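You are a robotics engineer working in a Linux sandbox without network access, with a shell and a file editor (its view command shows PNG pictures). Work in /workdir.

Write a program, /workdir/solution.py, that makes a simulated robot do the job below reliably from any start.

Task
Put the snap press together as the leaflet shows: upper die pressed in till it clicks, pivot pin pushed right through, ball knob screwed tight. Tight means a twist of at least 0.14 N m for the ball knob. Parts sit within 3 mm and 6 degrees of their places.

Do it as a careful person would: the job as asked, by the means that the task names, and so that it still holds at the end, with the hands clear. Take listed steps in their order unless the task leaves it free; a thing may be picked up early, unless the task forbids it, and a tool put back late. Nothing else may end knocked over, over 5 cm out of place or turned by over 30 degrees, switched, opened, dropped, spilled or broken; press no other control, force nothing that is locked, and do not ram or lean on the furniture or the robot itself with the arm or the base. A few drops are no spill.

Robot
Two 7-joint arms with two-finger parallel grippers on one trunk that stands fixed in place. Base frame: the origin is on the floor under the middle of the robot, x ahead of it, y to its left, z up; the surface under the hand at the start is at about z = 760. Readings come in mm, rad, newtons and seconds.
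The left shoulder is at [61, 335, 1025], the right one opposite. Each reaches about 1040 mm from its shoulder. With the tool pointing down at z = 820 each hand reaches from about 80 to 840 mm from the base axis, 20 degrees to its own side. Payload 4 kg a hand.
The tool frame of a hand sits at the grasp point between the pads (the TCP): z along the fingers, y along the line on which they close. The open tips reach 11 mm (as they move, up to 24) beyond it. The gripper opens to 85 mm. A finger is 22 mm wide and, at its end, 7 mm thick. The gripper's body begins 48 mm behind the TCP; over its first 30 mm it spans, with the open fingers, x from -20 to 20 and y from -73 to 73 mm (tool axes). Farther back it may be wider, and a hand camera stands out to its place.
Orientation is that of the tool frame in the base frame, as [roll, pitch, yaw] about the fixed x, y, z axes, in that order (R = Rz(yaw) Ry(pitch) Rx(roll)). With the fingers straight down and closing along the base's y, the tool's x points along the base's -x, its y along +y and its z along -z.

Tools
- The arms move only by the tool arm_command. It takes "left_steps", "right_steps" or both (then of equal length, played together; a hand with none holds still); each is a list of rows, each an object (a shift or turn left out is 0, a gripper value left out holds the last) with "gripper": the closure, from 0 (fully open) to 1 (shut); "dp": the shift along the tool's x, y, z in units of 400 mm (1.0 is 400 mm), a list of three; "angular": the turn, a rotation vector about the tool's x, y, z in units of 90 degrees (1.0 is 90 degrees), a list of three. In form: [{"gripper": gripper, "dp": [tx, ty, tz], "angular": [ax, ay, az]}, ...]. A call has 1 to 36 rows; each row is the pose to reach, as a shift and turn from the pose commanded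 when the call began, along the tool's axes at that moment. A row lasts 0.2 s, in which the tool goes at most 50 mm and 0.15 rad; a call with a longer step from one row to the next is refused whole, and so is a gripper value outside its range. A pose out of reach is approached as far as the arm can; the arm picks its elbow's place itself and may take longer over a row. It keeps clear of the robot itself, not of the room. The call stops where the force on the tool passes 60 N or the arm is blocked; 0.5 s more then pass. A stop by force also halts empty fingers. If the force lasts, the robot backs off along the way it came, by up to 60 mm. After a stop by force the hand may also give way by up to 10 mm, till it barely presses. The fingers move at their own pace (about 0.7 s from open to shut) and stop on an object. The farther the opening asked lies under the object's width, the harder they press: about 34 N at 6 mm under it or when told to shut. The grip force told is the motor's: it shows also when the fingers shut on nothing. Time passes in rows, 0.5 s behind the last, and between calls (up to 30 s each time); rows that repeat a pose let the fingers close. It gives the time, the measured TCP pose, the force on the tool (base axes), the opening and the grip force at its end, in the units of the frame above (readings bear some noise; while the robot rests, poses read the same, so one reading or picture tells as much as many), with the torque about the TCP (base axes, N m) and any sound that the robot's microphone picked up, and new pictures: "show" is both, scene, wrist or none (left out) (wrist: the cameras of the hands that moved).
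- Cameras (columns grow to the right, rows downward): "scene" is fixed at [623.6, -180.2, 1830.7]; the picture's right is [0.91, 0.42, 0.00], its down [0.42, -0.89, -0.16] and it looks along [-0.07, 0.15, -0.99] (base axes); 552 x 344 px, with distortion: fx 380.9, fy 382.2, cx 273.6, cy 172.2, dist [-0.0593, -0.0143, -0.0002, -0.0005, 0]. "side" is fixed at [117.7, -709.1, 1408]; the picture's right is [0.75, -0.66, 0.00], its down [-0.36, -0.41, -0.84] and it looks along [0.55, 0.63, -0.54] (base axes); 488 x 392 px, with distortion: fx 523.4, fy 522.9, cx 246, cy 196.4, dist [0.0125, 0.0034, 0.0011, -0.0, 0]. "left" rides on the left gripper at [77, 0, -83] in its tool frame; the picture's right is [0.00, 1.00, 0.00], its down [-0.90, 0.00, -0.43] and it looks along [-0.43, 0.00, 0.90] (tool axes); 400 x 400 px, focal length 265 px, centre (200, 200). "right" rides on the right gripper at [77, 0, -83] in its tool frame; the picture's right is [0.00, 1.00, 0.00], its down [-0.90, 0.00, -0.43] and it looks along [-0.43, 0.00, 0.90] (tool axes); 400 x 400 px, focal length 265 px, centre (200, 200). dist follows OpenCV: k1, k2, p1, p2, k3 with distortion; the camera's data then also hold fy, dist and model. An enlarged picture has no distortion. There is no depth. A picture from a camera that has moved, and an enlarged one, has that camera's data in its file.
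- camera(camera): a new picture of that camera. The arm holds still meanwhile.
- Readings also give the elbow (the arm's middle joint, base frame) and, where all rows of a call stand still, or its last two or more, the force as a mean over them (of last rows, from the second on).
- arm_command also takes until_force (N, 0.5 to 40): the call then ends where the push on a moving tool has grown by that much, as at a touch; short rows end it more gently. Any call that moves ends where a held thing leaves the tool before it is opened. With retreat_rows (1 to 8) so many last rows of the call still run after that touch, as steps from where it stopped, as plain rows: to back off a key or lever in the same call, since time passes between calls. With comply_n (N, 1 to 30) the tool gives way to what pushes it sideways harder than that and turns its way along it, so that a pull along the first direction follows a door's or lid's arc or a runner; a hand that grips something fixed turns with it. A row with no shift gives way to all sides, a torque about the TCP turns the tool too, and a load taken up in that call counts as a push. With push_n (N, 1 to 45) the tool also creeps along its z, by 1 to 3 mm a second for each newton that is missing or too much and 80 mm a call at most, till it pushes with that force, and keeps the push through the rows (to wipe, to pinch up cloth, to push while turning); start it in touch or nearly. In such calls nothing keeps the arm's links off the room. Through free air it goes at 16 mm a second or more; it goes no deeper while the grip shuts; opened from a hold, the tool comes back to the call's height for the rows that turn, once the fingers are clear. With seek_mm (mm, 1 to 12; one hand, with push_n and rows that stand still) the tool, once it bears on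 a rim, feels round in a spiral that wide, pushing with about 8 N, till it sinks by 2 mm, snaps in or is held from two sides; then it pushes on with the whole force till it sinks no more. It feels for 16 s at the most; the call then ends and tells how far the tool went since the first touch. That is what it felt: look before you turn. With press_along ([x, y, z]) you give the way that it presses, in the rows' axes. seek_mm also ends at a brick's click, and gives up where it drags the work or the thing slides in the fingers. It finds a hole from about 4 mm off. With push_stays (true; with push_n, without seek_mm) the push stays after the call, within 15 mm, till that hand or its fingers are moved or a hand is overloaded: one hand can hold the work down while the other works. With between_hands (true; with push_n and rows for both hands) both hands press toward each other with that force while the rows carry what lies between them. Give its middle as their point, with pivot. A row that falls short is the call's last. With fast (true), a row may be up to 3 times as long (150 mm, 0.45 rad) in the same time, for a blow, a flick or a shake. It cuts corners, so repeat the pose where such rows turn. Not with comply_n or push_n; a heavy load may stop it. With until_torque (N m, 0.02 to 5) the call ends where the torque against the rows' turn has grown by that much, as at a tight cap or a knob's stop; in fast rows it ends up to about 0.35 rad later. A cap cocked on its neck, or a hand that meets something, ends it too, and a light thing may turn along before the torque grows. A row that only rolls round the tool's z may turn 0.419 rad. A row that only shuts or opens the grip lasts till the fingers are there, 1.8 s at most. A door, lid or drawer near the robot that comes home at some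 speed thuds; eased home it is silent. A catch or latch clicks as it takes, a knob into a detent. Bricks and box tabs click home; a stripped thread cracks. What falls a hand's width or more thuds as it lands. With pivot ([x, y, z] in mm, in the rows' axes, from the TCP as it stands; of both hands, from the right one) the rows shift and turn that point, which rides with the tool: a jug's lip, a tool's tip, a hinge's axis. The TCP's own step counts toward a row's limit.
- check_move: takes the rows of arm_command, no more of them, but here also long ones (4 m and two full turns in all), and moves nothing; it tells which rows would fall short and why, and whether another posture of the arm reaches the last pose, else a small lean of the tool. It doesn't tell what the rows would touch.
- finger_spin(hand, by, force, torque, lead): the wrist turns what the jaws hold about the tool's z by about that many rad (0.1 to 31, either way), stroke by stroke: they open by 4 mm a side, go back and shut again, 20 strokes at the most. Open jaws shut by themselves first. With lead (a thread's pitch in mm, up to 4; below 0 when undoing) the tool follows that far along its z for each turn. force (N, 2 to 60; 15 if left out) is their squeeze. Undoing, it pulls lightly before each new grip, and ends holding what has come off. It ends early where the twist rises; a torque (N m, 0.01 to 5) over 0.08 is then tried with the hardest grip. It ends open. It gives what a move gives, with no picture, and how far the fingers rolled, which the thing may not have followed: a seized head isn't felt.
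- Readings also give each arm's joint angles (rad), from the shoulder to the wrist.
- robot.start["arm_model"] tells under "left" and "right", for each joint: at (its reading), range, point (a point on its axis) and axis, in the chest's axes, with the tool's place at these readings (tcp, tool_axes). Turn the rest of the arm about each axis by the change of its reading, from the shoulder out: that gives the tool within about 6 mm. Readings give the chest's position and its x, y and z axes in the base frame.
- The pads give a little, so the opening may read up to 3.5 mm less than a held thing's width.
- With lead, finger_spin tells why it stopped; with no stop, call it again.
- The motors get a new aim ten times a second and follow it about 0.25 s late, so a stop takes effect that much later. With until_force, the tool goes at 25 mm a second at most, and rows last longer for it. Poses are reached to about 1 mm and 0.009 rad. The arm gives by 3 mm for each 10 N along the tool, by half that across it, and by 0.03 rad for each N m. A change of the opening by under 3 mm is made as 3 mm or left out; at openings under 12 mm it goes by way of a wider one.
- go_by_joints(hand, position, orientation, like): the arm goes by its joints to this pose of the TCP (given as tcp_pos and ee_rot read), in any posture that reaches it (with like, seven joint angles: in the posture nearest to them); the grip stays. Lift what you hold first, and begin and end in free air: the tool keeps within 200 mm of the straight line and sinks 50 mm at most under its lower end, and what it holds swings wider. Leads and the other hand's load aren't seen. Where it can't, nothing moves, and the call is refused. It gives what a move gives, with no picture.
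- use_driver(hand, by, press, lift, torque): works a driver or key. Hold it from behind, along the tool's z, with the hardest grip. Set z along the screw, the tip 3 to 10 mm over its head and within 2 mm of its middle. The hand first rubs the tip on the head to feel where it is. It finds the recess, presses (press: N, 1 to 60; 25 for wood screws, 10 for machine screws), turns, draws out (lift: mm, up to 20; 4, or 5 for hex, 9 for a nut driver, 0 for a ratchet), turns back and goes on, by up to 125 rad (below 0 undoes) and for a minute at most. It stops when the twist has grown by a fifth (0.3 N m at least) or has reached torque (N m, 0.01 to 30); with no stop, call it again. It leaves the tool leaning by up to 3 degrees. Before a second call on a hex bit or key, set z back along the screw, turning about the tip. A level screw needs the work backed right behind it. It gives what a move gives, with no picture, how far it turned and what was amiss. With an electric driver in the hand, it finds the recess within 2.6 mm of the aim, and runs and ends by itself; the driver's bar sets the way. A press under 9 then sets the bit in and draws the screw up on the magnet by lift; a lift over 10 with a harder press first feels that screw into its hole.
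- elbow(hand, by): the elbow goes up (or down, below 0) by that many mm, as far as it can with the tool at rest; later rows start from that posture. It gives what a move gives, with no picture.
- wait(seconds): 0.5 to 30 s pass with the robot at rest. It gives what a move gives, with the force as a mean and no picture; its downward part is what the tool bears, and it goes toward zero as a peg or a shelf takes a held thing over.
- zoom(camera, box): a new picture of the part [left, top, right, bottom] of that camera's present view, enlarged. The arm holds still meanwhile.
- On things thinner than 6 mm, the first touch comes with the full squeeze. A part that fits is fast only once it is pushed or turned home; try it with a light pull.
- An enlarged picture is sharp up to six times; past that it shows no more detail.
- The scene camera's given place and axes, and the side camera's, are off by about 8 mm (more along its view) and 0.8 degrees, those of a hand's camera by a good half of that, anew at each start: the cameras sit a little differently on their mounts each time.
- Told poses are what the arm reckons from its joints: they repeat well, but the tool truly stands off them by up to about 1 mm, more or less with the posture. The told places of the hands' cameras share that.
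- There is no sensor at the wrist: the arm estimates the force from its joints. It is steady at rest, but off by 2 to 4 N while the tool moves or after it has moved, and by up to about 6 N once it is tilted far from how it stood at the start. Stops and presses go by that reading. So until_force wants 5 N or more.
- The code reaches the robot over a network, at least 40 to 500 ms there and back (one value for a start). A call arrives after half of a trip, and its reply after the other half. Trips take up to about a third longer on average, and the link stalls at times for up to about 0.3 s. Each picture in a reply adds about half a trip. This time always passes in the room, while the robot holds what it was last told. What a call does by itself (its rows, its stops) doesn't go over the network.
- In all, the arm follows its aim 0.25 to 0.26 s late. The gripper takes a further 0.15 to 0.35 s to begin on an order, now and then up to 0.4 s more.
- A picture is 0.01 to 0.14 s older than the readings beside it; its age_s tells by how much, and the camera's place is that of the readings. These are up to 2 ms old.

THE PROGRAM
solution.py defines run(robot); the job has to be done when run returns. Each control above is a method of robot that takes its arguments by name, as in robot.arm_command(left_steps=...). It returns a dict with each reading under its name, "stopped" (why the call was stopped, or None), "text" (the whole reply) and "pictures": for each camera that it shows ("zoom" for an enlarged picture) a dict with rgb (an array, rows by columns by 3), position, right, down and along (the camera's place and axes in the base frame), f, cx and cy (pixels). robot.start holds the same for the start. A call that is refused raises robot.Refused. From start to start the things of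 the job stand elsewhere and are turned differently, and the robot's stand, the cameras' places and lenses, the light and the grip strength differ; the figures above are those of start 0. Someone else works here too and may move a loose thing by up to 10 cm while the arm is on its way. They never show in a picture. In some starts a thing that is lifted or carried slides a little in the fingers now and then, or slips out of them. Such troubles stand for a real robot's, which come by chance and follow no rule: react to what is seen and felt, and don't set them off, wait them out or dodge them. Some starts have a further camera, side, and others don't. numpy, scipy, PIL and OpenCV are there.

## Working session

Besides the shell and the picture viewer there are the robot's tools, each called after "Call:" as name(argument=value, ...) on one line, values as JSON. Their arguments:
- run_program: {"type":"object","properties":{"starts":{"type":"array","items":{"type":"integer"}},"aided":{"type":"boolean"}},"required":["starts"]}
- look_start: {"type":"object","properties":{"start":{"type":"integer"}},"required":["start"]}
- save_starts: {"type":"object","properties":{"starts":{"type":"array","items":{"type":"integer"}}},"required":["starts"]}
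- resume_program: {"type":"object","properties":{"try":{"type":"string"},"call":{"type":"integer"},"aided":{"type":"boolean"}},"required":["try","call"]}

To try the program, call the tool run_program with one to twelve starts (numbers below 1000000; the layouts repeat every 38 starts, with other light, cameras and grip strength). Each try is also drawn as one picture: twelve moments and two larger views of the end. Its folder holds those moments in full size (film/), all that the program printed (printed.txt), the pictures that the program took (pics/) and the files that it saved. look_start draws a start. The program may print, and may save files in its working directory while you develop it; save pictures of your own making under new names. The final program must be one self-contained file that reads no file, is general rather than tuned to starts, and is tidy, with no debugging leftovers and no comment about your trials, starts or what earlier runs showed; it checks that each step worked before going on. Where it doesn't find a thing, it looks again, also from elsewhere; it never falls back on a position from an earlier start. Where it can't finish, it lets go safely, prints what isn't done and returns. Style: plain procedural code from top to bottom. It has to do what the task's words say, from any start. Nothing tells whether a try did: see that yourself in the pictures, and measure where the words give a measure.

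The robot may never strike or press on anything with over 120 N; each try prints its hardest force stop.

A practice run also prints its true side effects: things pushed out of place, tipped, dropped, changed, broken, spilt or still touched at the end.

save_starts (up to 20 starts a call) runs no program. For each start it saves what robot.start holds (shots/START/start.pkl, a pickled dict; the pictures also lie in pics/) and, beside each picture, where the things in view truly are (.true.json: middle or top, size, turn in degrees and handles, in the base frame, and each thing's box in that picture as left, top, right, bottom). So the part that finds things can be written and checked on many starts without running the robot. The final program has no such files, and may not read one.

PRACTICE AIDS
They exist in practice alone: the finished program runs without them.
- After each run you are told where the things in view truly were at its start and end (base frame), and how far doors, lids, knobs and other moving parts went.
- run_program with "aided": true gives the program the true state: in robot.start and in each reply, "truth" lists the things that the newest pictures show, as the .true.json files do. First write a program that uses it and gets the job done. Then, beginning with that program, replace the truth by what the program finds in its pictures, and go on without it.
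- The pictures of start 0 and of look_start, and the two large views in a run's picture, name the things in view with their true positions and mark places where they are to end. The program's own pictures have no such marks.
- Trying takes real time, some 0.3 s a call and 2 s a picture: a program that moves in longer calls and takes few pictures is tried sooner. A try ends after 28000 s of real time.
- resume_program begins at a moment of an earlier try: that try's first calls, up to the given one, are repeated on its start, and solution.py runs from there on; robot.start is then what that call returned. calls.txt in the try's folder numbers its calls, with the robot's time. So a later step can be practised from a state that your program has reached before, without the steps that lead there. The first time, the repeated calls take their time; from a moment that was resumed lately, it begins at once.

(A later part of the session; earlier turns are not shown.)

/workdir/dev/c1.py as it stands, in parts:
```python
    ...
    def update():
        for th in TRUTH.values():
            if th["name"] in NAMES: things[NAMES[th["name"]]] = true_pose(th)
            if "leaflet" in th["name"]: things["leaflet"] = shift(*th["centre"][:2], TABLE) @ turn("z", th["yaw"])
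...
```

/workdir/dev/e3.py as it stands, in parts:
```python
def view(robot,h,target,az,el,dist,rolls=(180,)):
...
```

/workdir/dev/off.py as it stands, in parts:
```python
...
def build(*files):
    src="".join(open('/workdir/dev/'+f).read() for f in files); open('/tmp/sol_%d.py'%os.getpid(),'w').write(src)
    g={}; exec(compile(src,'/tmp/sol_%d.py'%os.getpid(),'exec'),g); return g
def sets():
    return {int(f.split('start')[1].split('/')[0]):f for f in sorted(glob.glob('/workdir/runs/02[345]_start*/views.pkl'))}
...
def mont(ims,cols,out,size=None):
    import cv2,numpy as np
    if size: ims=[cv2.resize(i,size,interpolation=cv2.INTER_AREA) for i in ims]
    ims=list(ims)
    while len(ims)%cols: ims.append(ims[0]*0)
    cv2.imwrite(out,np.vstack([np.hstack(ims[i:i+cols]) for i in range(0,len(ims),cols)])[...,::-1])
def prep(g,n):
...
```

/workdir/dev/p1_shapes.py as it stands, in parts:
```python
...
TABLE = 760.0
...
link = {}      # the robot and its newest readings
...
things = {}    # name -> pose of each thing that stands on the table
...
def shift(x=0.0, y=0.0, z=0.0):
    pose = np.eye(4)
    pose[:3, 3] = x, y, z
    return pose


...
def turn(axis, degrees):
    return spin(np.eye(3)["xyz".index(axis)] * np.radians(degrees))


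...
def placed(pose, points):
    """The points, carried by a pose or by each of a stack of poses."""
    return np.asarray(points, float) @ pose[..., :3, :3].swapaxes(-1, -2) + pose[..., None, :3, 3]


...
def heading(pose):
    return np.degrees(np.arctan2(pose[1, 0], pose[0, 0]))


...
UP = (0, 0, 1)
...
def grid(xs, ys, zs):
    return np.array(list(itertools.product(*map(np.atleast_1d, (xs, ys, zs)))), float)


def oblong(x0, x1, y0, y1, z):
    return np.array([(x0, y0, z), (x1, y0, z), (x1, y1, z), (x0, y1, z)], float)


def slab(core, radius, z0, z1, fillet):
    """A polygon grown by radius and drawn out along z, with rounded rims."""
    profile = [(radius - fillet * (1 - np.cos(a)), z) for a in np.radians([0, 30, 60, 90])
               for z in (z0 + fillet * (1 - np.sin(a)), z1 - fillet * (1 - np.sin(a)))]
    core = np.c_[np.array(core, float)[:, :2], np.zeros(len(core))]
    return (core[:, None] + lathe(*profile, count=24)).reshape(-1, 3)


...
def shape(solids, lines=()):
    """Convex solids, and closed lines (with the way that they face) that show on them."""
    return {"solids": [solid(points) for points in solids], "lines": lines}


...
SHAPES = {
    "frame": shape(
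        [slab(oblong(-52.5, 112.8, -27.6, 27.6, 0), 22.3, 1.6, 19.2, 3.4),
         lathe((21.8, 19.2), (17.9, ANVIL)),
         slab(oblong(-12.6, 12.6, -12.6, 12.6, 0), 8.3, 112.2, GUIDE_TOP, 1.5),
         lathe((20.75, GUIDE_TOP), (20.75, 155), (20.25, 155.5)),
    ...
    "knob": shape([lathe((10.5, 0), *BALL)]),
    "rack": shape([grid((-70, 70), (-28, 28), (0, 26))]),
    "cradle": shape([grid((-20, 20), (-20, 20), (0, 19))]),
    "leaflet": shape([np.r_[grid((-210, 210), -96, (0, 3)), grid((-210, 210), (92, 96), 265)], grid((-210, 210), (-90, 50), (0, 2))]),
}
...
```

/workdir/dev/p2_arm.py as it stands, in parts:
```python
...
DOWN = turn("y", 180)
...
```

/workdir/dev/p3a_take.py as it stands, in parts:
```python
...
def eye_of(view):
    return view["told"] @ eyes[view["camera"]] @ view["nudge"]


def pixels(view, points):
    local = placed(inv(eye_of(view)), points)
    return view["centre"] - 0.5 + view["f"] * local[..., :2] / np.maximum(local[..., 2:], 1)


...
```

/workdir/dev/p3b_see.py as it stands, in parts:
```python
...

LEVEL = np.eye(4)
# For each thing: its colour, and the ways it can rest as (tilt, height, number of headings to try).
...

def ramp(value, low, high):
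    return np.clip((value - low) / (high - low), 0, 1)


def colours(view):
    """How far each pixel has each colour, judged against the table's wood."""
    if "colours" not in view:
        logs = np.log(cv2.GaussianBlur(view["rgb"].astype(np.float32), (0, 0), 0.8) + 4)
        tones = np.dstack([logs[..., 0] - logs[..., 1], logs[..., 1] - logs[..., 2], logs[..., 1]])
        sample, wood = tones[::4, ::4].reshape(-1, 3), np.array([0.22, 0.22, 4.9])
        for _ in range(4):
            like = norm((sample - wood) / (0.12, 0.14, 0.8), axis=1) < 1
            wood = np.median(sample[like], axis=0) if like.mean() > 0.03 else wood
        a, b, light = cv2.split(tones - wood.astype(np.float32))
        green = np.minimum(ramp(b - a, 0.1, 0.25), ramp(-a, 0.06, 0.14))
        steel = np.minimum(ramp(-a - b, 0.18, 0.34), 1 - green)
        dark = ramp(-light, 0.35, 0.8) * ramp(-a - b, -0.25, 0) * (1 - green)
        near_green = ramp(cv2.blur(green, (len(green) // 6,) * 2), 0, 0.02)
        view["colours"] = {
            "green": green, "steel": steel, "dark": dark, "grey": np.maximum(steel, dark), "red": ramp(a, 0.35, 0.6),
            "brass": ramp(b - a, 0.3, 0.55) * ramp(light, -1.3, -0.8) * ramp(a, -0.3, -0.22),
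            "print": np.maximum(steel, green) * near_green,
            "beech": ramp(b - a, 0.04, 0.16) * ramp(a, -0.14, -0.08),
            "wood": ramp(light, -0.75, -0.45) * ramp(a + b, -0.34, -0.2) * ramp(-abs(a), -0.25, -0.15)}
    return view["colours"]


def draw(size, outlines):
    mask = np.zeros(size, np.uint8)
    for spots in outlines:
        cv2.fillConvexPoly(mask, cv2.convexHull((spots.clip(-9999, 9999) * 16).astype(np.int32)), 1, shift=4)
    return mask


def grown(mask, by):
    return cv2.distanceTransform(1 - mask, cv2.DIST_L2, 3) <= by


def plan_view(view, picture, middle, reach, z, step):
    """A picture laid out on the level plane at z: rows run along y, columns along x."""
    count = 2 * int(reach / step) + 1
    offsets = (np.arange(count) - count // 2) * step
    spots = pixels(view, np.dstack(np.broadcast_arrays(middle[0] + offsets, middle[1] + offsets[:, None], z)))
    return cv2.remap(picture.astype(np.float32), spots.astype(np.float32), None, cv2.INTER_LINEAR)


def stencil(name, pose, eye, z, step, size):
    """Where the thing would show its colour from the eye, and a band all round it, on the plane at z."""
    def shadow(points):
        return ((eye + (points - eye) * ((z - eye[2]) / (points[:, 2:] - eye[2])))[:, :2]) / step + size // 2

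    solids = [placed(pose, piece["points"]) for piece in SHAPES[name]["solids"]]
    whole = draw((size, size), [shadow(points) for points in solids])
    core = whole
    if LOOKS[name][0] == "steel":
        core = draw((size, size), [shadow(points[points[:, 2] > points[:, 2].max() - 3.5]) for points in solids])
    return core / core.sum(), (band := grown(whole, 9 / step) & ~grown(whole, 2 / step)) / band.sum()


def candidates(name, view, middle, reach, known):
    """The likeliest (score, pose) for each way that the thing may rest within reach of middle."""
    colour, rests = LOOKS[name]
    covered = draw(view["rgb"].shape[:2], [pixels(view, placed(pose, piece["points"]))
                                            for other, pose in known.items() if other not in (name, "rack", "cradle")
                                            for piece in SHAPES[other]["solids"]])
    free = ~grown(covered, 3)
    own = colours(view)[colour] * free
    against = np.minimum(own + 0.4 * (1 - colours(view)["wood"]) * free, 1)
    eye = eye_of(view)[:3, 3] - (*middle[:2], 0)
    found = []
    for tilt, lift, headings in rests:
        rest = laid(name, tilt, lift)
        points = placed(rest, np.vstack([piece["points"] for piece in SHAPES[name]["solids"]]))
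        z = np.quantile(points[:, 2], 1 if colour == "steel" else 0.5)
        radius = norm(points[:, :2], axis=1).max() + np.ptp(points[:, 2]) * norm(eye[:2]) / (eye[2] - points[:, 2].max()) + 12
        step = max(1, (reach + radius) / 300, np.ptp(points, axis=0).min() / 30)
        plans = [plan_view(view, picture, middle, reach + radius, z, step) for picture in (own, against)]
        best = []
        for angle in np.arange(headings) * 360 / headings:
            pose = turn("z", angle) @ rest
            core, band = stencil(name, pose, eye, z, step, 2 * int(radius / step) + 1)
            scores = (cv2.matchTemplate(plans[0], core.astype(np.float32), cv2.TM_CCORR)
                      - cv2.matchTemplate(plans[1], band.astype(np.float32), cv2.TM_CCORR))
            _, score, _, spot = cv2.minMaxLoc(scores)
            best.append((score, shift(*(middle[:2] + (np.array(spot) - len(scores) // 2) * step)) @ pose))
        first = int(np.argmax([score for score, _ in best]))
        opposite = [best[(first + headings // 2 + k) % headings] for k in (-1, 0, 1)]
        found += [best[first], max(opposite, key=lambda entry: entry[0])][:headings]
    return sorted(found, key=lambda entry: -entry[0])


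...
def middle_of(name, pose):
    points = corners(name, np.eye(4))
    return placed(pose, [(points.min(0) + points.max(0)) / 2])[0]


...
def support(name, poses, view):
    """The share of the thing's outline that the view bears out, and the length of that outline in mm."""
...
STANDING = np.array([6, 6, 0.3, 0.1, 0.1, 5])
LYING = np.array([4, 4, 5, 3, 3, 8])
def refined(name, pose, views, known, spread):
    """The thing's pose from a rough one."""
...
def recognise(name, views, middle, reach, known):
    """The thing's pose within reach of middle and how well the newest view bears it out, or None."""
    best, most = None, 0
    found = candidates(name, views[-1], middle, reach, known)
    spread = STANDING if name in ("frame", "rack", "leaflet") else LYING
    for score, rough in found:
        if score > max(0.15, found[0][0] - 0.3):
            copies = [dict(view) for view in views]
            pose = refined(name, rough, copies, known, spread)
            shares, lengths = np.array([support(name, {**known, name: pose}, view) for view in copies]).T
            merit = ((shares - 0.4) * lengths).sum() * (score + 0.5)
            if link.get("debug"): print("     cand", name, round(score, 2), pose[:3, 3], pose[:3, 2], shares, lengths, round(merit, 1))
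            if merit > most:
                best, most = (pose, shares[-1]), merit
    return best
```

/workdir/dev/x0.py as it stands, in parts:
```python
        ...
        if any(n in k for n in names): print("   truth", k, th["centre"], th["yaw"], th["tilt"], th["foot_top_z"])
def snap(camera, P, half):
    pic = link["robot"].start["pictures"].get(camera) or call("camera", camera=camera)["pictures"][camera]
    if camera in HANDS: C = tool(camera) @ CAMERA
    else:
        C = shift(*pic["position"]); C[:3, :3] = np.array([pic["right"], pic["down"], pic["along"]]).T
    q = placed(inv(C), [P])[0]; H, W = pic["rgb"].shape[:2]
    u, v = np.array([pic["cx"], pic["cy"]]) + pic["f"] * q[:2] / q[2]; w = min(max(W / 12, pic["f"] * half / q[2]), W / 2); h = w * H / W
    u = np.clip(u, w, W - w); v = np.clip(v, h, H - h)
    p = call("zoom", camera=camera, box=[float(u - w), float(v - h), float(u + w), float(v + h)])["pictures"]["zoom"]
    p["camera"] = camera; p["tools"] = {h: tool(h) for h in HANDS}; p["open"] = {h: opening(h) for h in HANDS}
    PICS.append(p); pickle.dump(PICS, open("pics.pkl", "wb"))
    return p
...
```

View /workdir/pics/a.png

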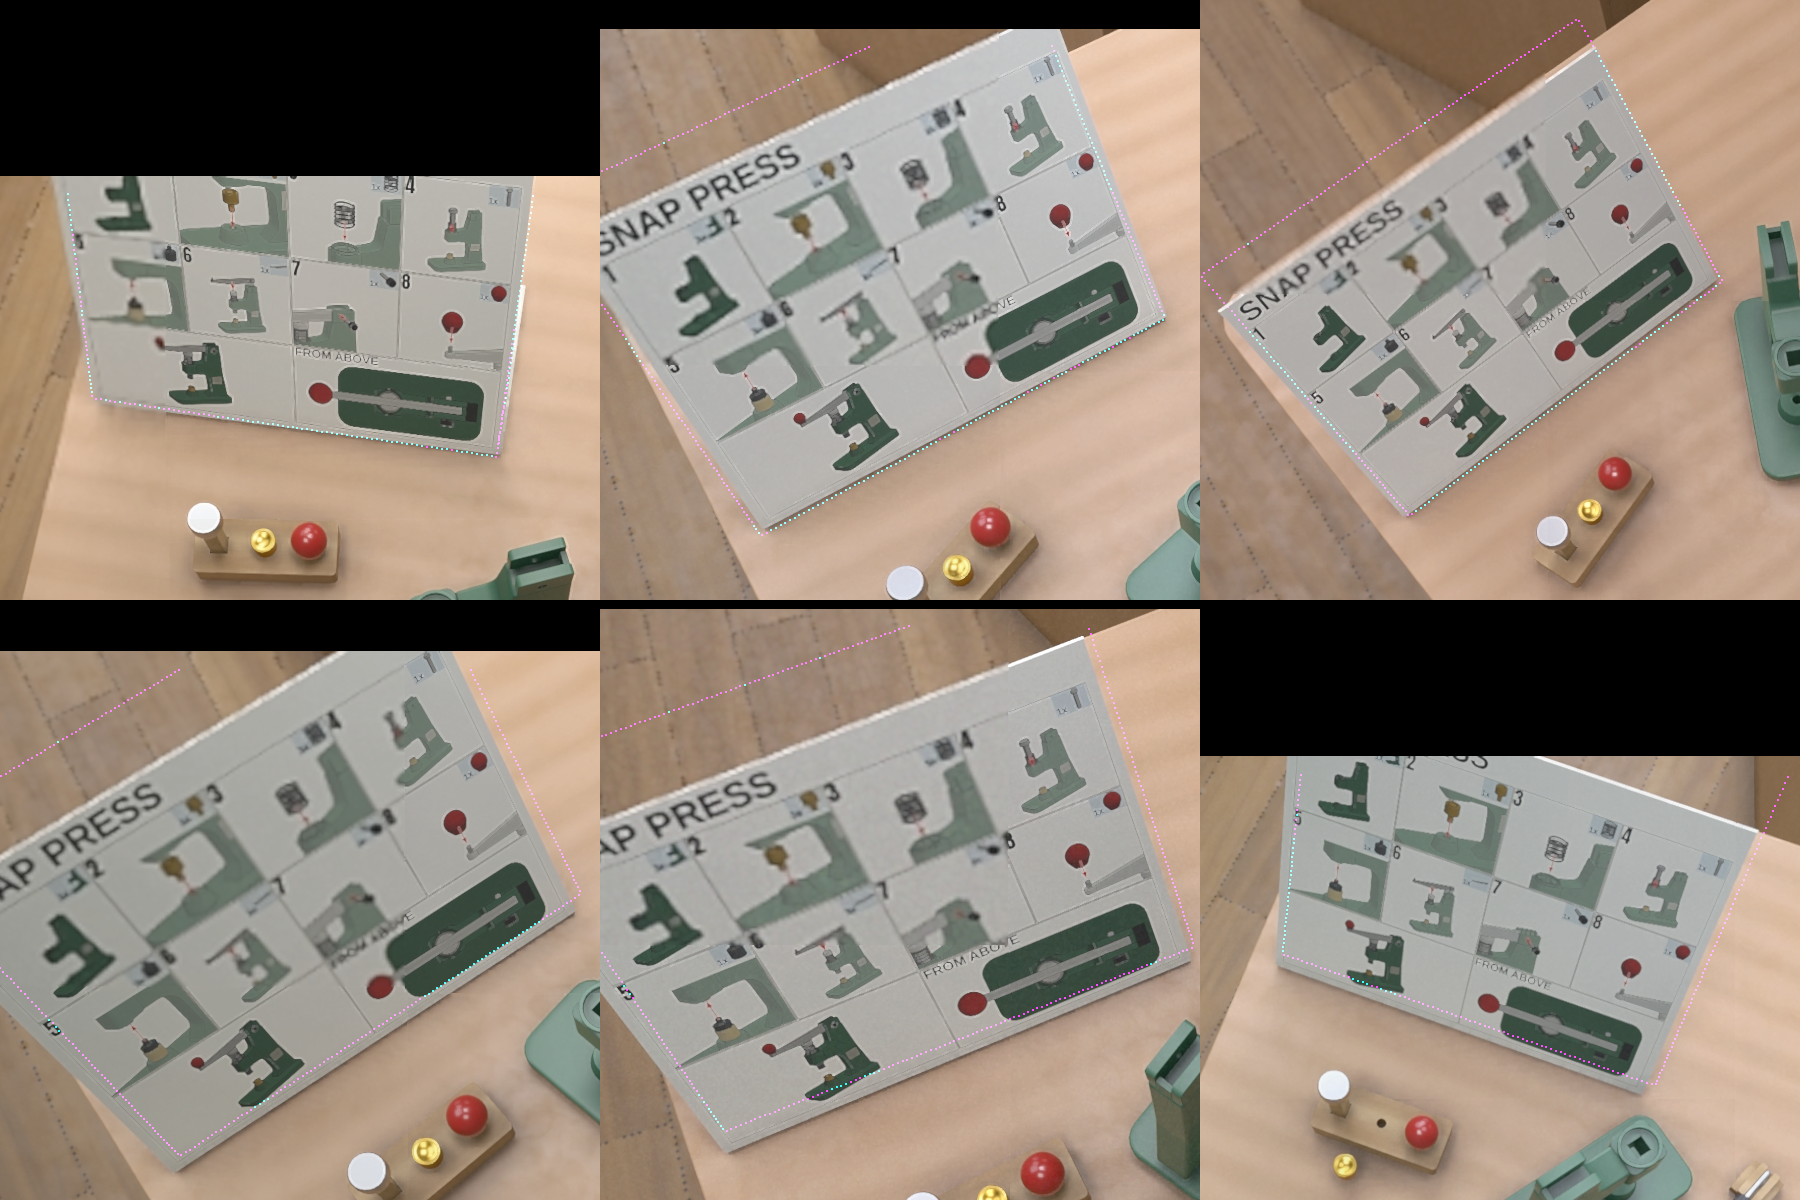

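```bash
cd /workdir/dev && python3 - <<'E'
s=open('/workdir/dev/p1_shapes.py').read()
s=s.replace('''shape([np.r_[grid((-210, 210), -96, (0, 3)), grid((-210, 210), (92, 96), 265)], grid((-210, 210), (-90, 50), (0, 2))])''','''shape([np.r_[grid((-210, 210), -96, (0, 4)), grid((-210, 210), (54, 58), 265)], grid((-210, 210), (-90, 96), (0, 4))])''')
open('/workdir/dev/p1_shapes.py','w').write(s)
s=open('/workdir/dev/p3b_see.py').read()
a=s.index('LEVEL = np.eye(4)'); b=s.index('def ramp')
s=s[:a]+'''LEVEL, FLAT = np.eye(4), turn("y", 90)
# For each thing: its colour, and the ways it can rest as (tilt, height, headings to try, how unusual that is).
LOOKS = {
    "leaflet": ("print", [(LEVEL, 0, 60, 0)]),
    "frame": ("green", [(LEVEL, 1.6, 48, 0)]),
    "knob": ("red", [(LEVEL, 26, 1, 0), (LEVEL, 0, 1, 0.05)]),
    "lower die": ("brass", [(LEVEL, 6, 1, 0), (DOWN, 0, 1, 0.1), (FLAT, 0, 12, 0.1)]),
    "lever": ("steel", [(LEVEL, 6, 90, 0), (turn("x", 90), 0, 90, 0), (turn("x", -90), 0, 90, 0)]),
    "ram": ("steel", [(LEVEL, 6, 1, 0), (DOWN, 0, 1, 0.2), (turn("y", 84), 0, 36, 0.1)]),
    "spring": ("dark", [(LEVEL, 0, 1, 0), (FLAT, 0, 12, 0.1)]),
    "pin": ("grey", [(FLAT, 8, 36, 0), (turn("y", 82), 0, 36, 0.05), (DOWN, 0, 1, 0.3)]),
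    "upper die": ("grey", [(LEVEL, 0, 1, 0), (FLAT, 0, 12, 0.1)]),
    "rack": ("beech", [(LEVEL, 0, 48, 0)]),
}


'''+s[b:]
s=s.replace('points[points[:, 2] > points[:, 2].max() - 3.5]','points[points[:, 2] > points[:, 2].mean() + 0.1]')
s=s.replace('for tilt, lift, headings in rests:','for tilt, lift, headings, unusual in rests:')
s=s.replace('best.append((score, shift','best.append((score - unusual, shift')
s=s.replace('''    free = ~grown(covered, 3)
    own = colours(view)[colour] * free
    against = np.minimum(own + 0.4 * (1 - colours(view)["wood"]) * free, 1)
''','''    free = ~grown(covered, 4)
    own = colours(view)[colour] * free
    against = np.maximum(colours(view)[colour], 1 - colours(view)["wood"]) * np.where(free, 1, 0.4)
''')
open('/workdir/dev/p3b_see.py','w').write(s)
E
cat > /tmp/a.py <<'E'
import sys; sys.path.insert(0,'/workdir/dev')
from off import *
g=build('p1_shapes.py','p2_arm.py','p3a_take.py','p3b_see.py','x0.py'); globals().update(g)
ims=[]
for n in sets():
    V,T=prep(g,n); v=V['scene']; known={}; line='%d '%n; t=time.time()
    for name in LOOKS:
        mid,reach=(np.array([650.,0]),450) if name!='rack' else (known['knob'][:2,3],70)
        c=candidates(name,v,mid,reach,known)
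        r=recognise(name,[v],middle_of(name,c[0][1]),60 if name in('leaflet','frame') else 15,known)
        if r is None: line+='| %s NONE'%name; continue
        known[name]=r[0]
        e=middle_of(name,r[0])-middle_of(name,T[name]) if name in T else np.zeros(3)
        dy=(heading(r[0])-heading(T[name])+180)%360-180 if name in T and name in('leaflet','frame','lever','rack') else 0
        line+='| %s %.2f s%.2f %d,%d,%d'%(name[:4],c[0][0],r[1],e[0],e[1],dy)
    print(line,'t%.1f'%(time.time()-t))
E
python3 /tmp/a.py
```

```text
Traceback (most recent call last):
  File "/tmp/a.py", line 10, in <module>
    r=recognise(name,[v],middle_of(name,c[0][1]),60 if name in('leaflet','frame') else 15,known)
  File "/tmp/sol_3037.py", line 974, in recognise
    pose = refined(name, rough, copies, known, spread)
  File "/tmp/sol_3037.py", line 962, in refined
    poses[name] = snap(name, poses, views, axes, spread * part)
                  ~~~~^^^^^^^^^^^^^^^^^^^^^^^^^^^^^^^^^^^^^^^^^
TypeError: snap() takes 3 positional arguments but 5 were given
```

```bash
cd /workdir/dev && sed -i 's/^def snap(camera/def xsnap(camera/' x0.py && python3 /tmp/a.py
```

```text
39 | leaf 0.61 s0.98 -2,-2,0| fram 0.64 s0.82 3,-2,1| knob 0.67 s1.00 5,3,0| lowe 0.69 s1.00 1,-3,0| lever NONE| ram 0.68 s0.86 -1,-5,0| spri 0.72 s1.00 0,-7,0| pin 0.65 s0.81 6,-4,0| uppe 0.78 s1.00 1,-7,0| rack NONE t17.3
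38 | leaf 0.61 s0.67 -11,12,0| fram 0.76 s0.79 -11,13,0| knob 0.70 s0.86 -3,10,0| lowe 0.41 s0.83 -7,9,0| leve 0.84 s0.87 -5,11,0| ram 0.70 s0.75 -13,5,0| spri 0.54 s0.81 -7,8,0| pin 0.64 s0.81 -8,16,0| uppe 0.76 s0.95 -8,7,0| rack NONE t15.9
40 | leaf 0.60 s0.99 8,-10,0| fram 0.82 s0.77 7,-14,2| knob 0.81 s1.00 6,-8,0| lowe 0.83 s0.91 5,-3,0| leve 0.82 s0.77 7,-14,0| ram 0.73 s0.92 4,-6,0| spri 0.65 s1.00 4,-12,0| pin 0.79 s0.93 8,-20,0| uppe 0.89 s1.00 2,-8,0| rack NONE t15.2
41 | leaf 0.54 s0.65 -4,-5,0| fram 0.86 s0.85 1,0,-1| knob 0.77 s1.00 13,-6,0| lowe 0.73 s0.76 13,-6,0| leve 0.73 s0.91 0,4,0| ram 0.71 s0.82 2,-3,0| spri 0.62 s0.93 1,3,0| pin 0.65 s0.82 0,-2,0| uppe 0.71 s1.00 4,-1,0| rack NONE t15.6
42 | leaf 0.60 s0.98 -1,6,0| fram 0.68 s0.86 -1,5,0| knob 0.69 s1.00 -3,4,0| lowe 0.67 s0.88 4,4,0| leve 0.78 s0.60 -2,3,0| ram 0.67 s0.90 -4,4,0| spri 0.76 s0.88 -3,3,0| pin 0.67 s0.82 -1,2,0| uppe 0.82 s0.91 -2,3,0| rack NONE t14.2
43 | leaf 0.63 s0.97 9,0,0| fram 0.74 s0.81 5,3,0| knob 0.74 s1.00 7,6,0| lowe 0.72 s0.88 18,10,0| leve 0.85 s0.63 -7,2,-1| ram 0.71 s0.86 9,7,0| spri 0.72 s0.87 5,6,0| pin 0.68 s0.82 7,0,0| uppe 0.81 s1.00 6,8,0| rack NONE t14.8
44 | leaf 0.39 s0.71 2,4,0| fram 0.73 s0.88 -1,3,0| knob 0.56 s1.00 8,8,0| lowe 0.56 s0.73 1,3,0| leve 0.73 s0.95 0,0,0| ram 0.60 s0.64 -49,-237,0| spri 0.33 s0.42 -168,203,0| pin 0.62 s0.77 4,0,0| uppe 0.64 s0.47 220,47,0| rack 0.16 s0.73 -2,-4,-179 t15.4
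45 | leaf 0.57 s0.97 4,5,0| fram 0.84 s0.93 5,2,0| knob 0.81 s1.00 10,-2,0| lowe 0.74 s0.91 9,-1,0| leve 0.82 s0.94 6,-1,0| ram 0.78 s0.52 -263,62,0| spri 0.42 s1.00 3,0,0| pin 0.64 s0.91 5,0,0| uppe 0.82 s0.42 124,-31,0| rack NONE t14.8
46 | leaf 0.51 s0.61 -11,-4,0| fram 0.84 s0.87 -4,-8,0| knob 0.73 s0.91 -3,-2,0| lowe 0.73 s0.65 -2,-1,0| leve 0.79 s0.93 -1,-5,0| ram NONE| spri 0.72 s0.86 -2,-7,0| pin 0.64 s0.93 -2,-5,0| uppe 0.78 s0.95 -5,-13,0| rack 0.16 s0.77 -5,-15,-179 t16.9
47 | leaf 0.46 s0.83 -9,13,0| fram 0.79 s0.79 -6,15,0| knob 0.72 s1.00 1,12,0| lowe 0.68 s0.86 1,13,0| leve 0.74 s0.96 -4,15,0| ram 0.68 s0.81 -6,15,0| spri 0.69 s0.93 -6,14,0| pin 0.61 s0.90 -7,16,0| uppe 0.74 s1.00 -5,14,0| rack NONE t15.7
48 | leaf 0.52 s0.57 -15,14,0| fram 0.82 s0.84 -8,6,1| knob 0.75 s0.96 -6,7,0| lowe 0.74 s0.87 -7,7,0| leve 0.70 s0.90 -2,4,1| ram 0.68 s0.82 -15,7,0| spri 0.63 s1.00 -15,4,0| pin 0.63 s0.77 -4,7,0| uppe 0.77 s1.00 -11,4,0| rack NONE t16.4
```

```bash
cd /workdir/dev && python3 - <<'E'
s=open('/workdir/dev/p3b_see.py').read()
s=s.replace('''    "rack": ("beech", [(LEVEL, 0, 48, 0)]),
''','')
s=s.replace('''            "beech": ramp(b - a, 0.04, 0.16) * ramp(a, -0.14, -0.08),
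''','')
s=s.replace('''"steel": steel, "dark": dark,''','''"steel": steel * ramp(light, -0.9, -0.45), "dark": dark,''')
open('/workdir/dev/p3b_see.py','w').write(s)
E
cat > /tmp/a.py <<'E'
import sys; sys.path.insert(0,'/workdir/dev')
from off import *
g=build('p1_shapes.py','p2_arm.py','p3a_take.py','p3b_see.py','x0.py'); globals().update(g)
ims=[]
for n in (39,44,45,46):
    V,T=prep(g,n); v=V['scene']; known={}; line='%d '%n; t=time.time()
    for name in LOOKS:
        mid,reach=(np.array([650.,0]),450)
        c=candidates(name,v,mid,reach,known)
        link['debug']=(name,n) in (('lever',39),('ram',44),('ram',45),('ram',46))
        if link['debug']: print(n,name,middle_of(name,T[name]),[(round(s,2),middle_of(name,p)) for s,p in c])
        r=recognise(name,[v],middle_of(name,c[0][1]),60 if name in('leaflet','frame') else 15,known)
        if r is None: line+='| %s NONE'%name; continue
        known[name]=r[0]
    C=colours(v); vis=(np.dstack([C['steel'],C['wood']*0.5,C['dark']])*255).astype(np.uint8)
    ims.append(plan_view(v,vis,np.array([600.,0]),420,780,1.2).astype(np.uint8))
mont(ims,2,'/workdir/pics/a.png')
E
python3 /tmp/a.py
```

```text
39 lever [ 618. -180.  785.] [(0.51, array([ 877.8 , -384.17,  783.  ])), (0.51, array([ 885.87, -393.11,  769.  ])), (0.51, array([ 879.73, -384.17,  783.  ])), (0.5, array([ 885.87, -391.19,  769.  ])), (0.45, array([ 891.62, -383.52,  769.  ])), (0.45, array([ 893.54, -387.36,  769.  ]))]
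     cand lever 0.52 [ 844.39 -309.51  775.35] [-0.02 -0.    1.  ] [0.17] [968.48] -225.0
     cand lever 0.52 [ 923.48 -467.04  777.54] [-0.01 -0.    1.  ] [0.18] [952.25] -218.4
     cand lever 0.52 [ 851.77 -312.76  769.17] [-0.89 -0.45 -0.01] [0.36] [964.39] -42.5
     cand lever 0.5 [ 932.05 -470.22  768.55] [-0.89 -0.46 -0.01] [0.37] [954.9] -28.2
     cand lever 0.47 [ 849.48 -313.74  772.83] [ 0.88  0.47 -0.  ] [0.27] [547.33] -71.2
     cand lever 0.46 [ 928.34 -468.15  770.74] [0.9  0.43 0.  ] [0.27] [537.8] -67.2
44 ram [649.  200.  812.5] [(0.57, array([646.49, 194.73, 812.5 ])), (0.29, array([681.56, 219.16, 806.5 ])), (0.18, array([715.34, 230.03, 772.82])), (0.17, array([644.37, 237.12, 772.82]))]
     cand ram 0.73 [645.36 197.46 765.09] [-0.  0.  1.] [0.73] [293.93] 118.2
45 ram [713.  173.  812.5] [(0.77, array([715.07, 174.67, 812.5 ])), (0.41, array([737.3 , 155.78, 806.5 ])), (0.25, array([772.31, 176.11, 772.82])), (0.23, array([707.14, 158.5 , 772.82]))]
     cand ram 0.81 [716.24 174.72 765.49] [-0.01  0.02  1.  ] [0.85] [255.33] 149.5
46 ram [677.  259.  812.5] [(0.61, array([ 484.79, -450.1 ,  812.5 ])), (0.42, array([ 486.53, -444.91,  806.5 ])), (0.29, array([ 481.98, -443.25,  772.82])), (0.18, array([ 481.79, -447.42,  772.82]))]
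     cand ram 0.51 [ 484.49 -449.71  765.8 ] [-0.    0.01  1.  ] [0.12] [244.34] -67.6
     cand ram 0.28 [ 453.97 -449.16  768.  ] [ 0.96 -0.25  0.1 ] [0.22] [275.] -38.4
     cand ram 0.23 [ 543.87 -473.74  768.  ] [-0.96  0.26  0.1 ] [0.36] [270.45] -7.5
     cand ram 0.23 [ 481.27 -462.96  853.32] [-0.   -0.01 -1.  ] [0.08] [166.19] -38.2
```

View /workdir/pics/a.png

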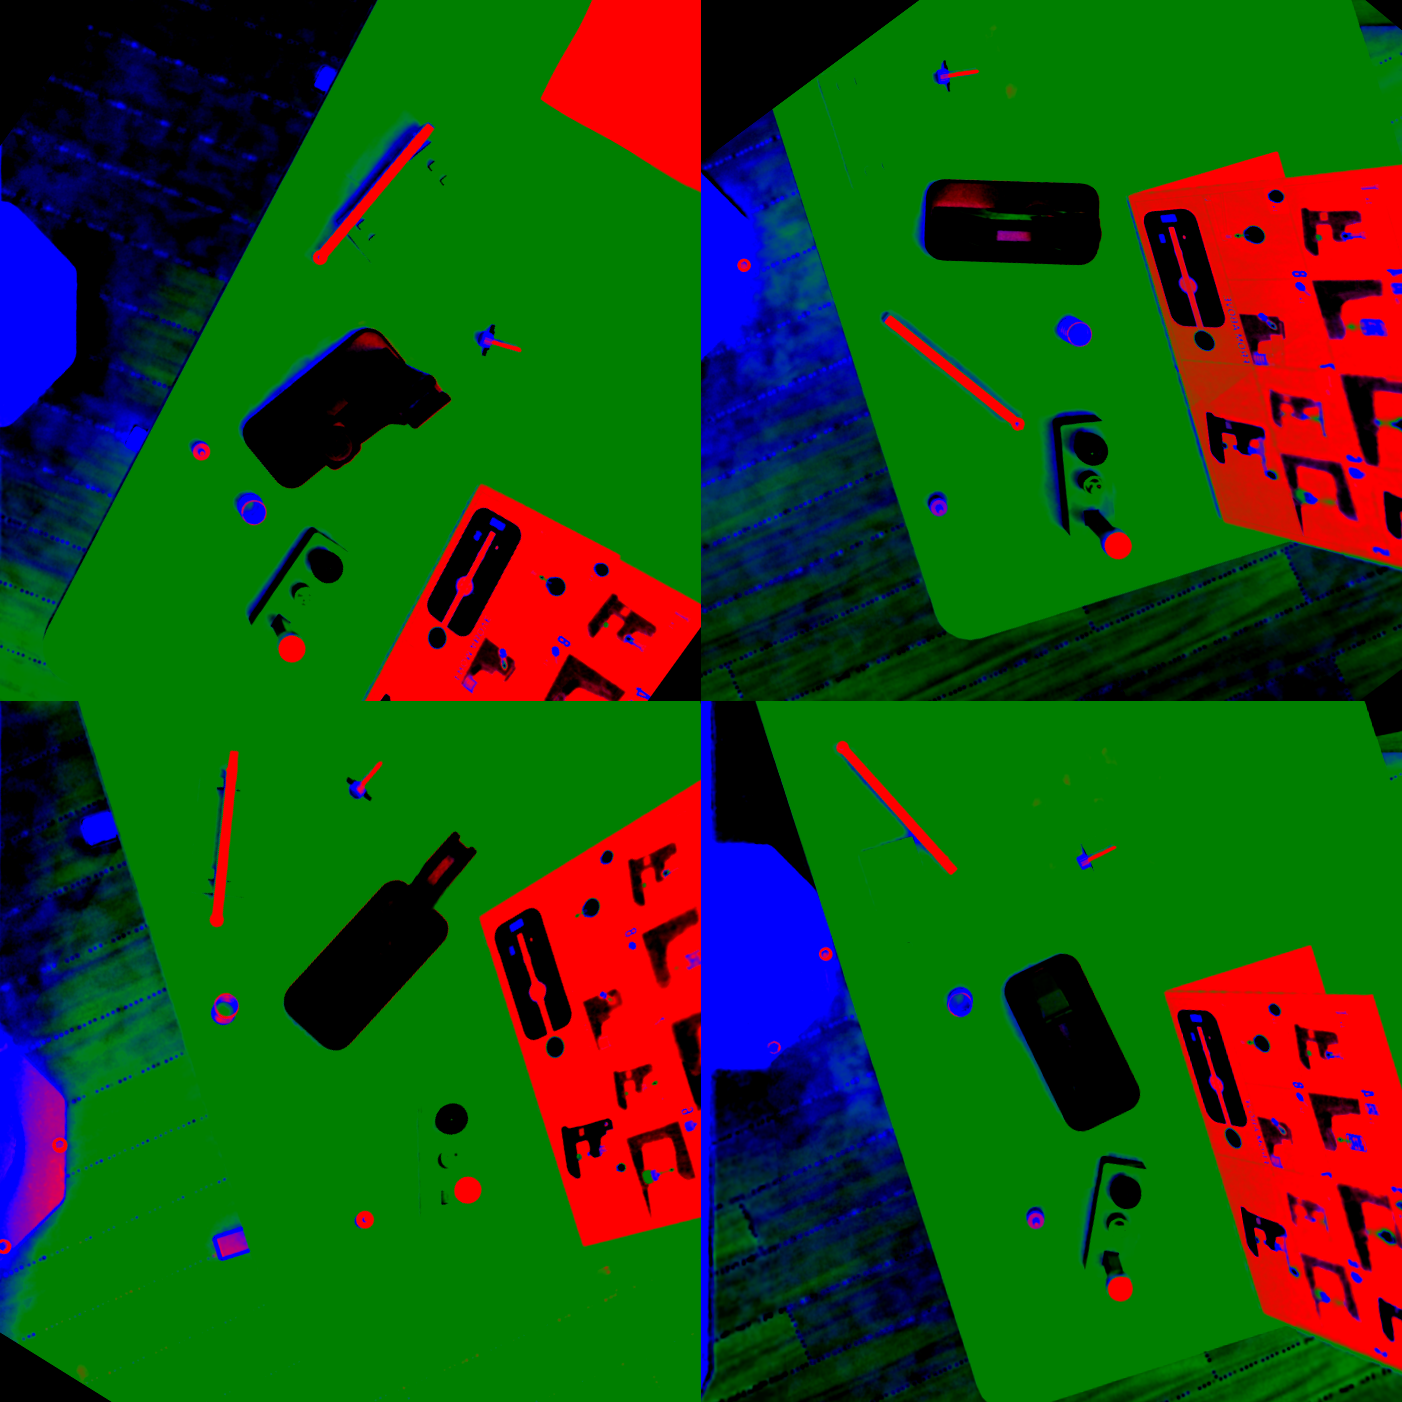

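```bash
cd /workdir/dev && python3 - <<'E'
s=open('/workdir/dev/p3b_see.py').read()
a=s.index('def candidates'); b=s.index('    eye = eye_of(view)[:3, 3] - (*middle[:2], 0)')
s=s[:a]+'''def table_top(view):
    """Where a wide view shows the table, but for large things of paper or cloth on it."""
    light = cv2.GaussianBlur(np.log(view["rgb"][..., 1] + np.float32(4)), (0, 0), 1.5)
    even = (np.hypot(*np.gradient(light)) < 0.025) & (colours(view)["wood"] > 0.5)
    labels = cv2.connectedComponents(cv2.erode(even.astype(np.uint8), np.ones((3, 3))))[1]
    largest = 1 + np.bincount(labels.ravel(), np.exp(4 * light.ravel()), 2)[1:].argmax()
    pixel = (eye_of(view)[2, 3] - TABLE) / view["f"]
    large = grown((~grown((colours(view)["grey"] < 0.5).astype(np.uint8), 28 / pixel)).astype(np.uint8), 45 / pixel)
    return grown(draw(light.shape, [np.argwhere(labels == largest)[:, ::-1].reshape(-1, 2)]), 12 / pixel) & ~large


def uncovered(view, others):
    """Where the view shows none of these things, given as (name, pose)."""
    return ~grown(draw(view["rgb"].shape[:2], [pixels(view, placed(pose, piece["points"])) for name, pose in others
                                               for piece in SHAPES[name]["solids"] if name in LOOKS]), 4)


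def candidates(name, view, middle, reach, free):
    """The likeliest (score, pose) for each way that the thing may rest within reach of middle."""
    colour, rests = LOOKS[name]
    own, against = colours(view)[colour] * free, colours(view)[colour] * np.where(free, 1, 0.4)
'''+s[b:]
s=s.replace('found = candidates(name, views[-1], middle, reach, known)','''known = {other: pose for other, pose in known.items() if other != name}
    found = candidates(name, views[-1], middle, reach, uncovered(views[-1], known.items()))''')
s+='''

def find_holders(view):
    """Add the rack and the cradle, which are told by the parts that rest in them."""
    if "pin" in things and things["pin"][2, 3] > TABLE + 13:
        things["cradle"] = shift(*things["pin"][:2, 3], TABLE) @ turn("z", heading(things["pin"] @ FLAT)) @ shift(x=21)
    racks = [shift(*things[name][:2, 3], TABLE) @ turn("z", angle) @ shift(x=45)
             for name in ("ram", "knob") if name in things for angle in range(0, 360, 6)]
    if racks:
        def merit(rack):
            holes = placed(rack, grid((-45, 0, 45), 0, 0))[:, :2]
            parts = [things[name][:2, 3] for name in ("ram", "knob", "lower die") if name in things]
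            return ramp(cdist(holes, parts).min(1), 15, 0).sum() + support("rack", {**things, "rack": rack}, view)[0]
        things["rack"] = refined("rack", max(racks, key=merit), [dict(view)], things, STANDING / 2)
'''
s=s.replace('spread = STANDING if name in ("frame", "rack", "leaflet") else LYING','spread = STANDING if name in ("frame", "leaflet") else LYING')
open('/workdir/dev/p3b_see.py','w').write(s)
s=open('/workdir/dev/p1_shapes.py').read()
s=s.replace('''"rack": shape([grid((-70, 70), (-28, 28), (0, 26))]),''','''"rack": shape([slab(oblong(-64, 64, -22, 22, 0), 6, 0, 26, 0.5)], [(oblong(-69.5, 69.5, -27.5, 27.5, 26), UP)]),''')
open('/workdir/dev/p1_shapes.py','w').write(s)
E
cat > /tmp/a.py <<'E'
import sys; sys.path.insert(0,'/workdir/dev')
from off import *
g=build('p1_shapes.py','p2_arm.py','p3a_take.py','p3b_see.py','x0.py'); globals().update(g)
ims=[]; OUT={}
for n in sets():
    V,T=prep(g,n); v=V['scene']; known=things; things.clear(); line='%d '%n; t=time.time(); top=table_top(v)
    for name in LOOKS:
        c=candidates(name,v,np.array([650.,0]),450,uncovered(v,known.items())&(top|(name=='leaflet')))
        r=recognise(name,[v],middle_of(name,c[0][1]),60 if name in('leaflet','frame') else 15,known)
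        if r is None: line+='| %s NONE'%name; continue
        known[name]=r[0]
        e=middle_of(name,r[0])-middle_of(name,T[name]) if name in T else np.zeros(3)
        dy=(heading(r[0])-heading(T[name])+180)%360-180 if name in T and name in('leaflet','frame','lever','rack') else 0
        line+='| %s %.2f s%.2f %d,%d,%d'%(name[:4],c[0][0],r[1],e[0],e[1],dy)
    find_holders(v)
    for name in ('rack','cradle'):
        if name in T and name in things: line+='| %s %s'%(name,(things[name]-T[name])[:2,3].round())
    print(line,'t%.1f'%(time.time()-t)); OUT[n]=dict(things)
    ims.append(plan_view(v,v['rgb']*(0.4+0.6*top[...,None]),np.array([600.,0]),500,760,2.8).astype(np.uint8))
mont(ims,4,'/workdir/pics/a.png'); pickle.dump(OUT,open('/tmp/scene_things.pkl','wb'))
E
python3 /tmp/a.py
```

```text
39 | leaf 0.61 s0.98 -2,-2,0| fram 0.78 s0.82 3,-2,1| knob 0.82 s1.00 0,-4,0| lowe 0.71 s0.92 5,3,0| leve 0.81 s0.89 7,-6,1| ram 0.75 s0.85 0,-5,0| spri 0.73 s1.00 0,-7,0| pin 0.72 s0.81 6,-4,0| uppe 0.78 s1.00 1,-7,0| rack [ 0. -5.]| cradle [ 6. -5.] t16.5
38 | leaf 0.62 s0.67 -11,11,0| fram 0.76 s0.81 -10,12,0| knob 0.76 s0.91 -3,9,0| lowe 0.69 s0.91 -6,9,0| leve 0.86 s0.88 -5,14,0| ram 0.75 s0.76 -12,6,0| spri 0.54 s0.86 -9,8,0| pin 0.69 s0.85 -10,14,0| uppe 0.76 s0.95 -8,7,0| rack [-11.   8.]| cradle [-10.  16.] t13.7
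40 | leaflet NONE| fram 0.83 s0.77 7,-14,2| knob 0.82 s1.00 6,-7,0| lowe 0.84 s0.91 5,-3,0| leve 0.93 s0.76 7,-13,0| ram 0.79 s0.94 4,-5,0| spri 0.66 s1.00 4,-12,0| pin 0.79 s0.80 8,-18,0| uppe 0.89 s1.00 2,-8,0| rack [ 6. -7.]| cradle [  9. -19.] t13.8
41 | leaf 0.55 s0.67 -2,-2,0| fram 0.86 s0.86 1,0,-1| knob 0.80 s1.00 13,-6,0| lowe 0.73 s0.76 13,-6,0| leve 0.77 s0.91 0,4,0| ram 0.74 s0.82 2,-2,0| spri 0.62 s0.93 0,3,0| pin 0.68 s0.72 -1,-1,0| uppe 0.71 s1.00 4,-1,0| rack [ 6. -4.]| cradle [-2. -1.] t14.5
42 | leaf 0.61 s0.98 -1,6,0| fram 0.73 s0.86 -1,5,0| knob 0.81 s1.00 -3,3,0| lowe 0.70 s0.84 5,4,0| leve 0.85 s0.55 10,1,-178| ram 0.77 s0.90 -3,4,0| spri 0.76 s0.88 -3,3,0| pin 0.72 s0.82 -1,2,0| uppe 0.82 s0.91 -2,3,0| rack [-3.  3.]| cradle [-2.  4.] t14.9
43 | leaf 0.64 s0.97 9,0,0| fram 0.86 s0.81 5,3,0| knob 0.83 s1.00 8,6,0| lowe 0.75 s0.88 18,10,0| leve 0.90 s0.56 0,5,0| ram 0.81 s0.86 9,7,0| spri 0.72 s0.87 5,6,0| pin 0.73 s0.82 7,0,0| uppe 0.81 s1.00 6,8,0| rack [ 9. 10.]| cradle [7. 1.] t15.3
44 | leaf 0.53 s0.71 2,4,0| fram 0.73 s0.89 0,3,0| knob 0.81 s1.00 8,8,0| lowe 0.66 s0.78 7,8,0| leve 0.79 s0.94 0,-1,0| ram 0.74 s0.76 -3,-1,0| spri 0.86 s0.90 -2,0,0| pin 0.66 s0.74 4,0,0| uppe 0.69 s0.91 0,-3,0| rack [0. 3.] t15.2
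45 | leaf 0.57 s0.97 4,5,0| fram 0.85 s0.93 5,2,0| knob 0.81 s1.00 10,-2,0| lowe 0.74 s0.91 9,-1,0| leve 0.83 s0.94 5,0,0| ram 0.78 s0.85 2,3,0| spri 0.42 s1.00 3,0,0| pin 0.71 s0.91 5,0,0| uppe 0.69 s1.00 2,2,0| rack [3. 3.]| cradle [6. 0.] t13.5
46 | leaf 0.56 s0.61 -12,-4,0| fram 0.88 s0.87 -4,-8,0| knob 0.81 s0.91 -2,-1,0| lowe 0.76 s0.65 -2,-1,0| leve 0.82 s0.93 0,-4,0| ram 0.65 s0.80 -7,-13,0| spri 0.72 s0.86 -2,-7,0| pin 0.65 s0.93 -2,-5,0| uppe 0.78 s0.95 -5,-13,0| rack [-6. -7.]| cradle [-3. -5.] t16.4
47 | leaf 0.50 s0.58 111,23,179| fram 0.82 s0.79 -5,15,0| knob 0.79 s1.00 1,12,0| lowe 0.69 s0.86 1,13,0| leve 0.78 s0.96 -4,15,0| ram 0.76 s0.83 -6,14,0| spri 0.70 s0.93 -6,14,0| pin 0.79 s0.72 133,269,0| uppe 0.74 s1.00 -5,14,0| rack [-4. 15.]| cradle [130. 283.] t16.0
48 | leaf 0.54 s0.64 -3,9,1| fram 0.84 s0.84 -8,6,1| knob 0.79 s0.96 -6,6,0| lowe 0.75 s0.87 -6,7,0| leve 0.78 s0.90 -2,4,1| ram 0.76 s0.81 -15,7,0| spri 0.64 s1.00 -15,4,0| pin 0.68 s0.80 -4,7,0| uppe 0.77 s1.00 -11,4,0| rack [-13.   8.] t16.0
```

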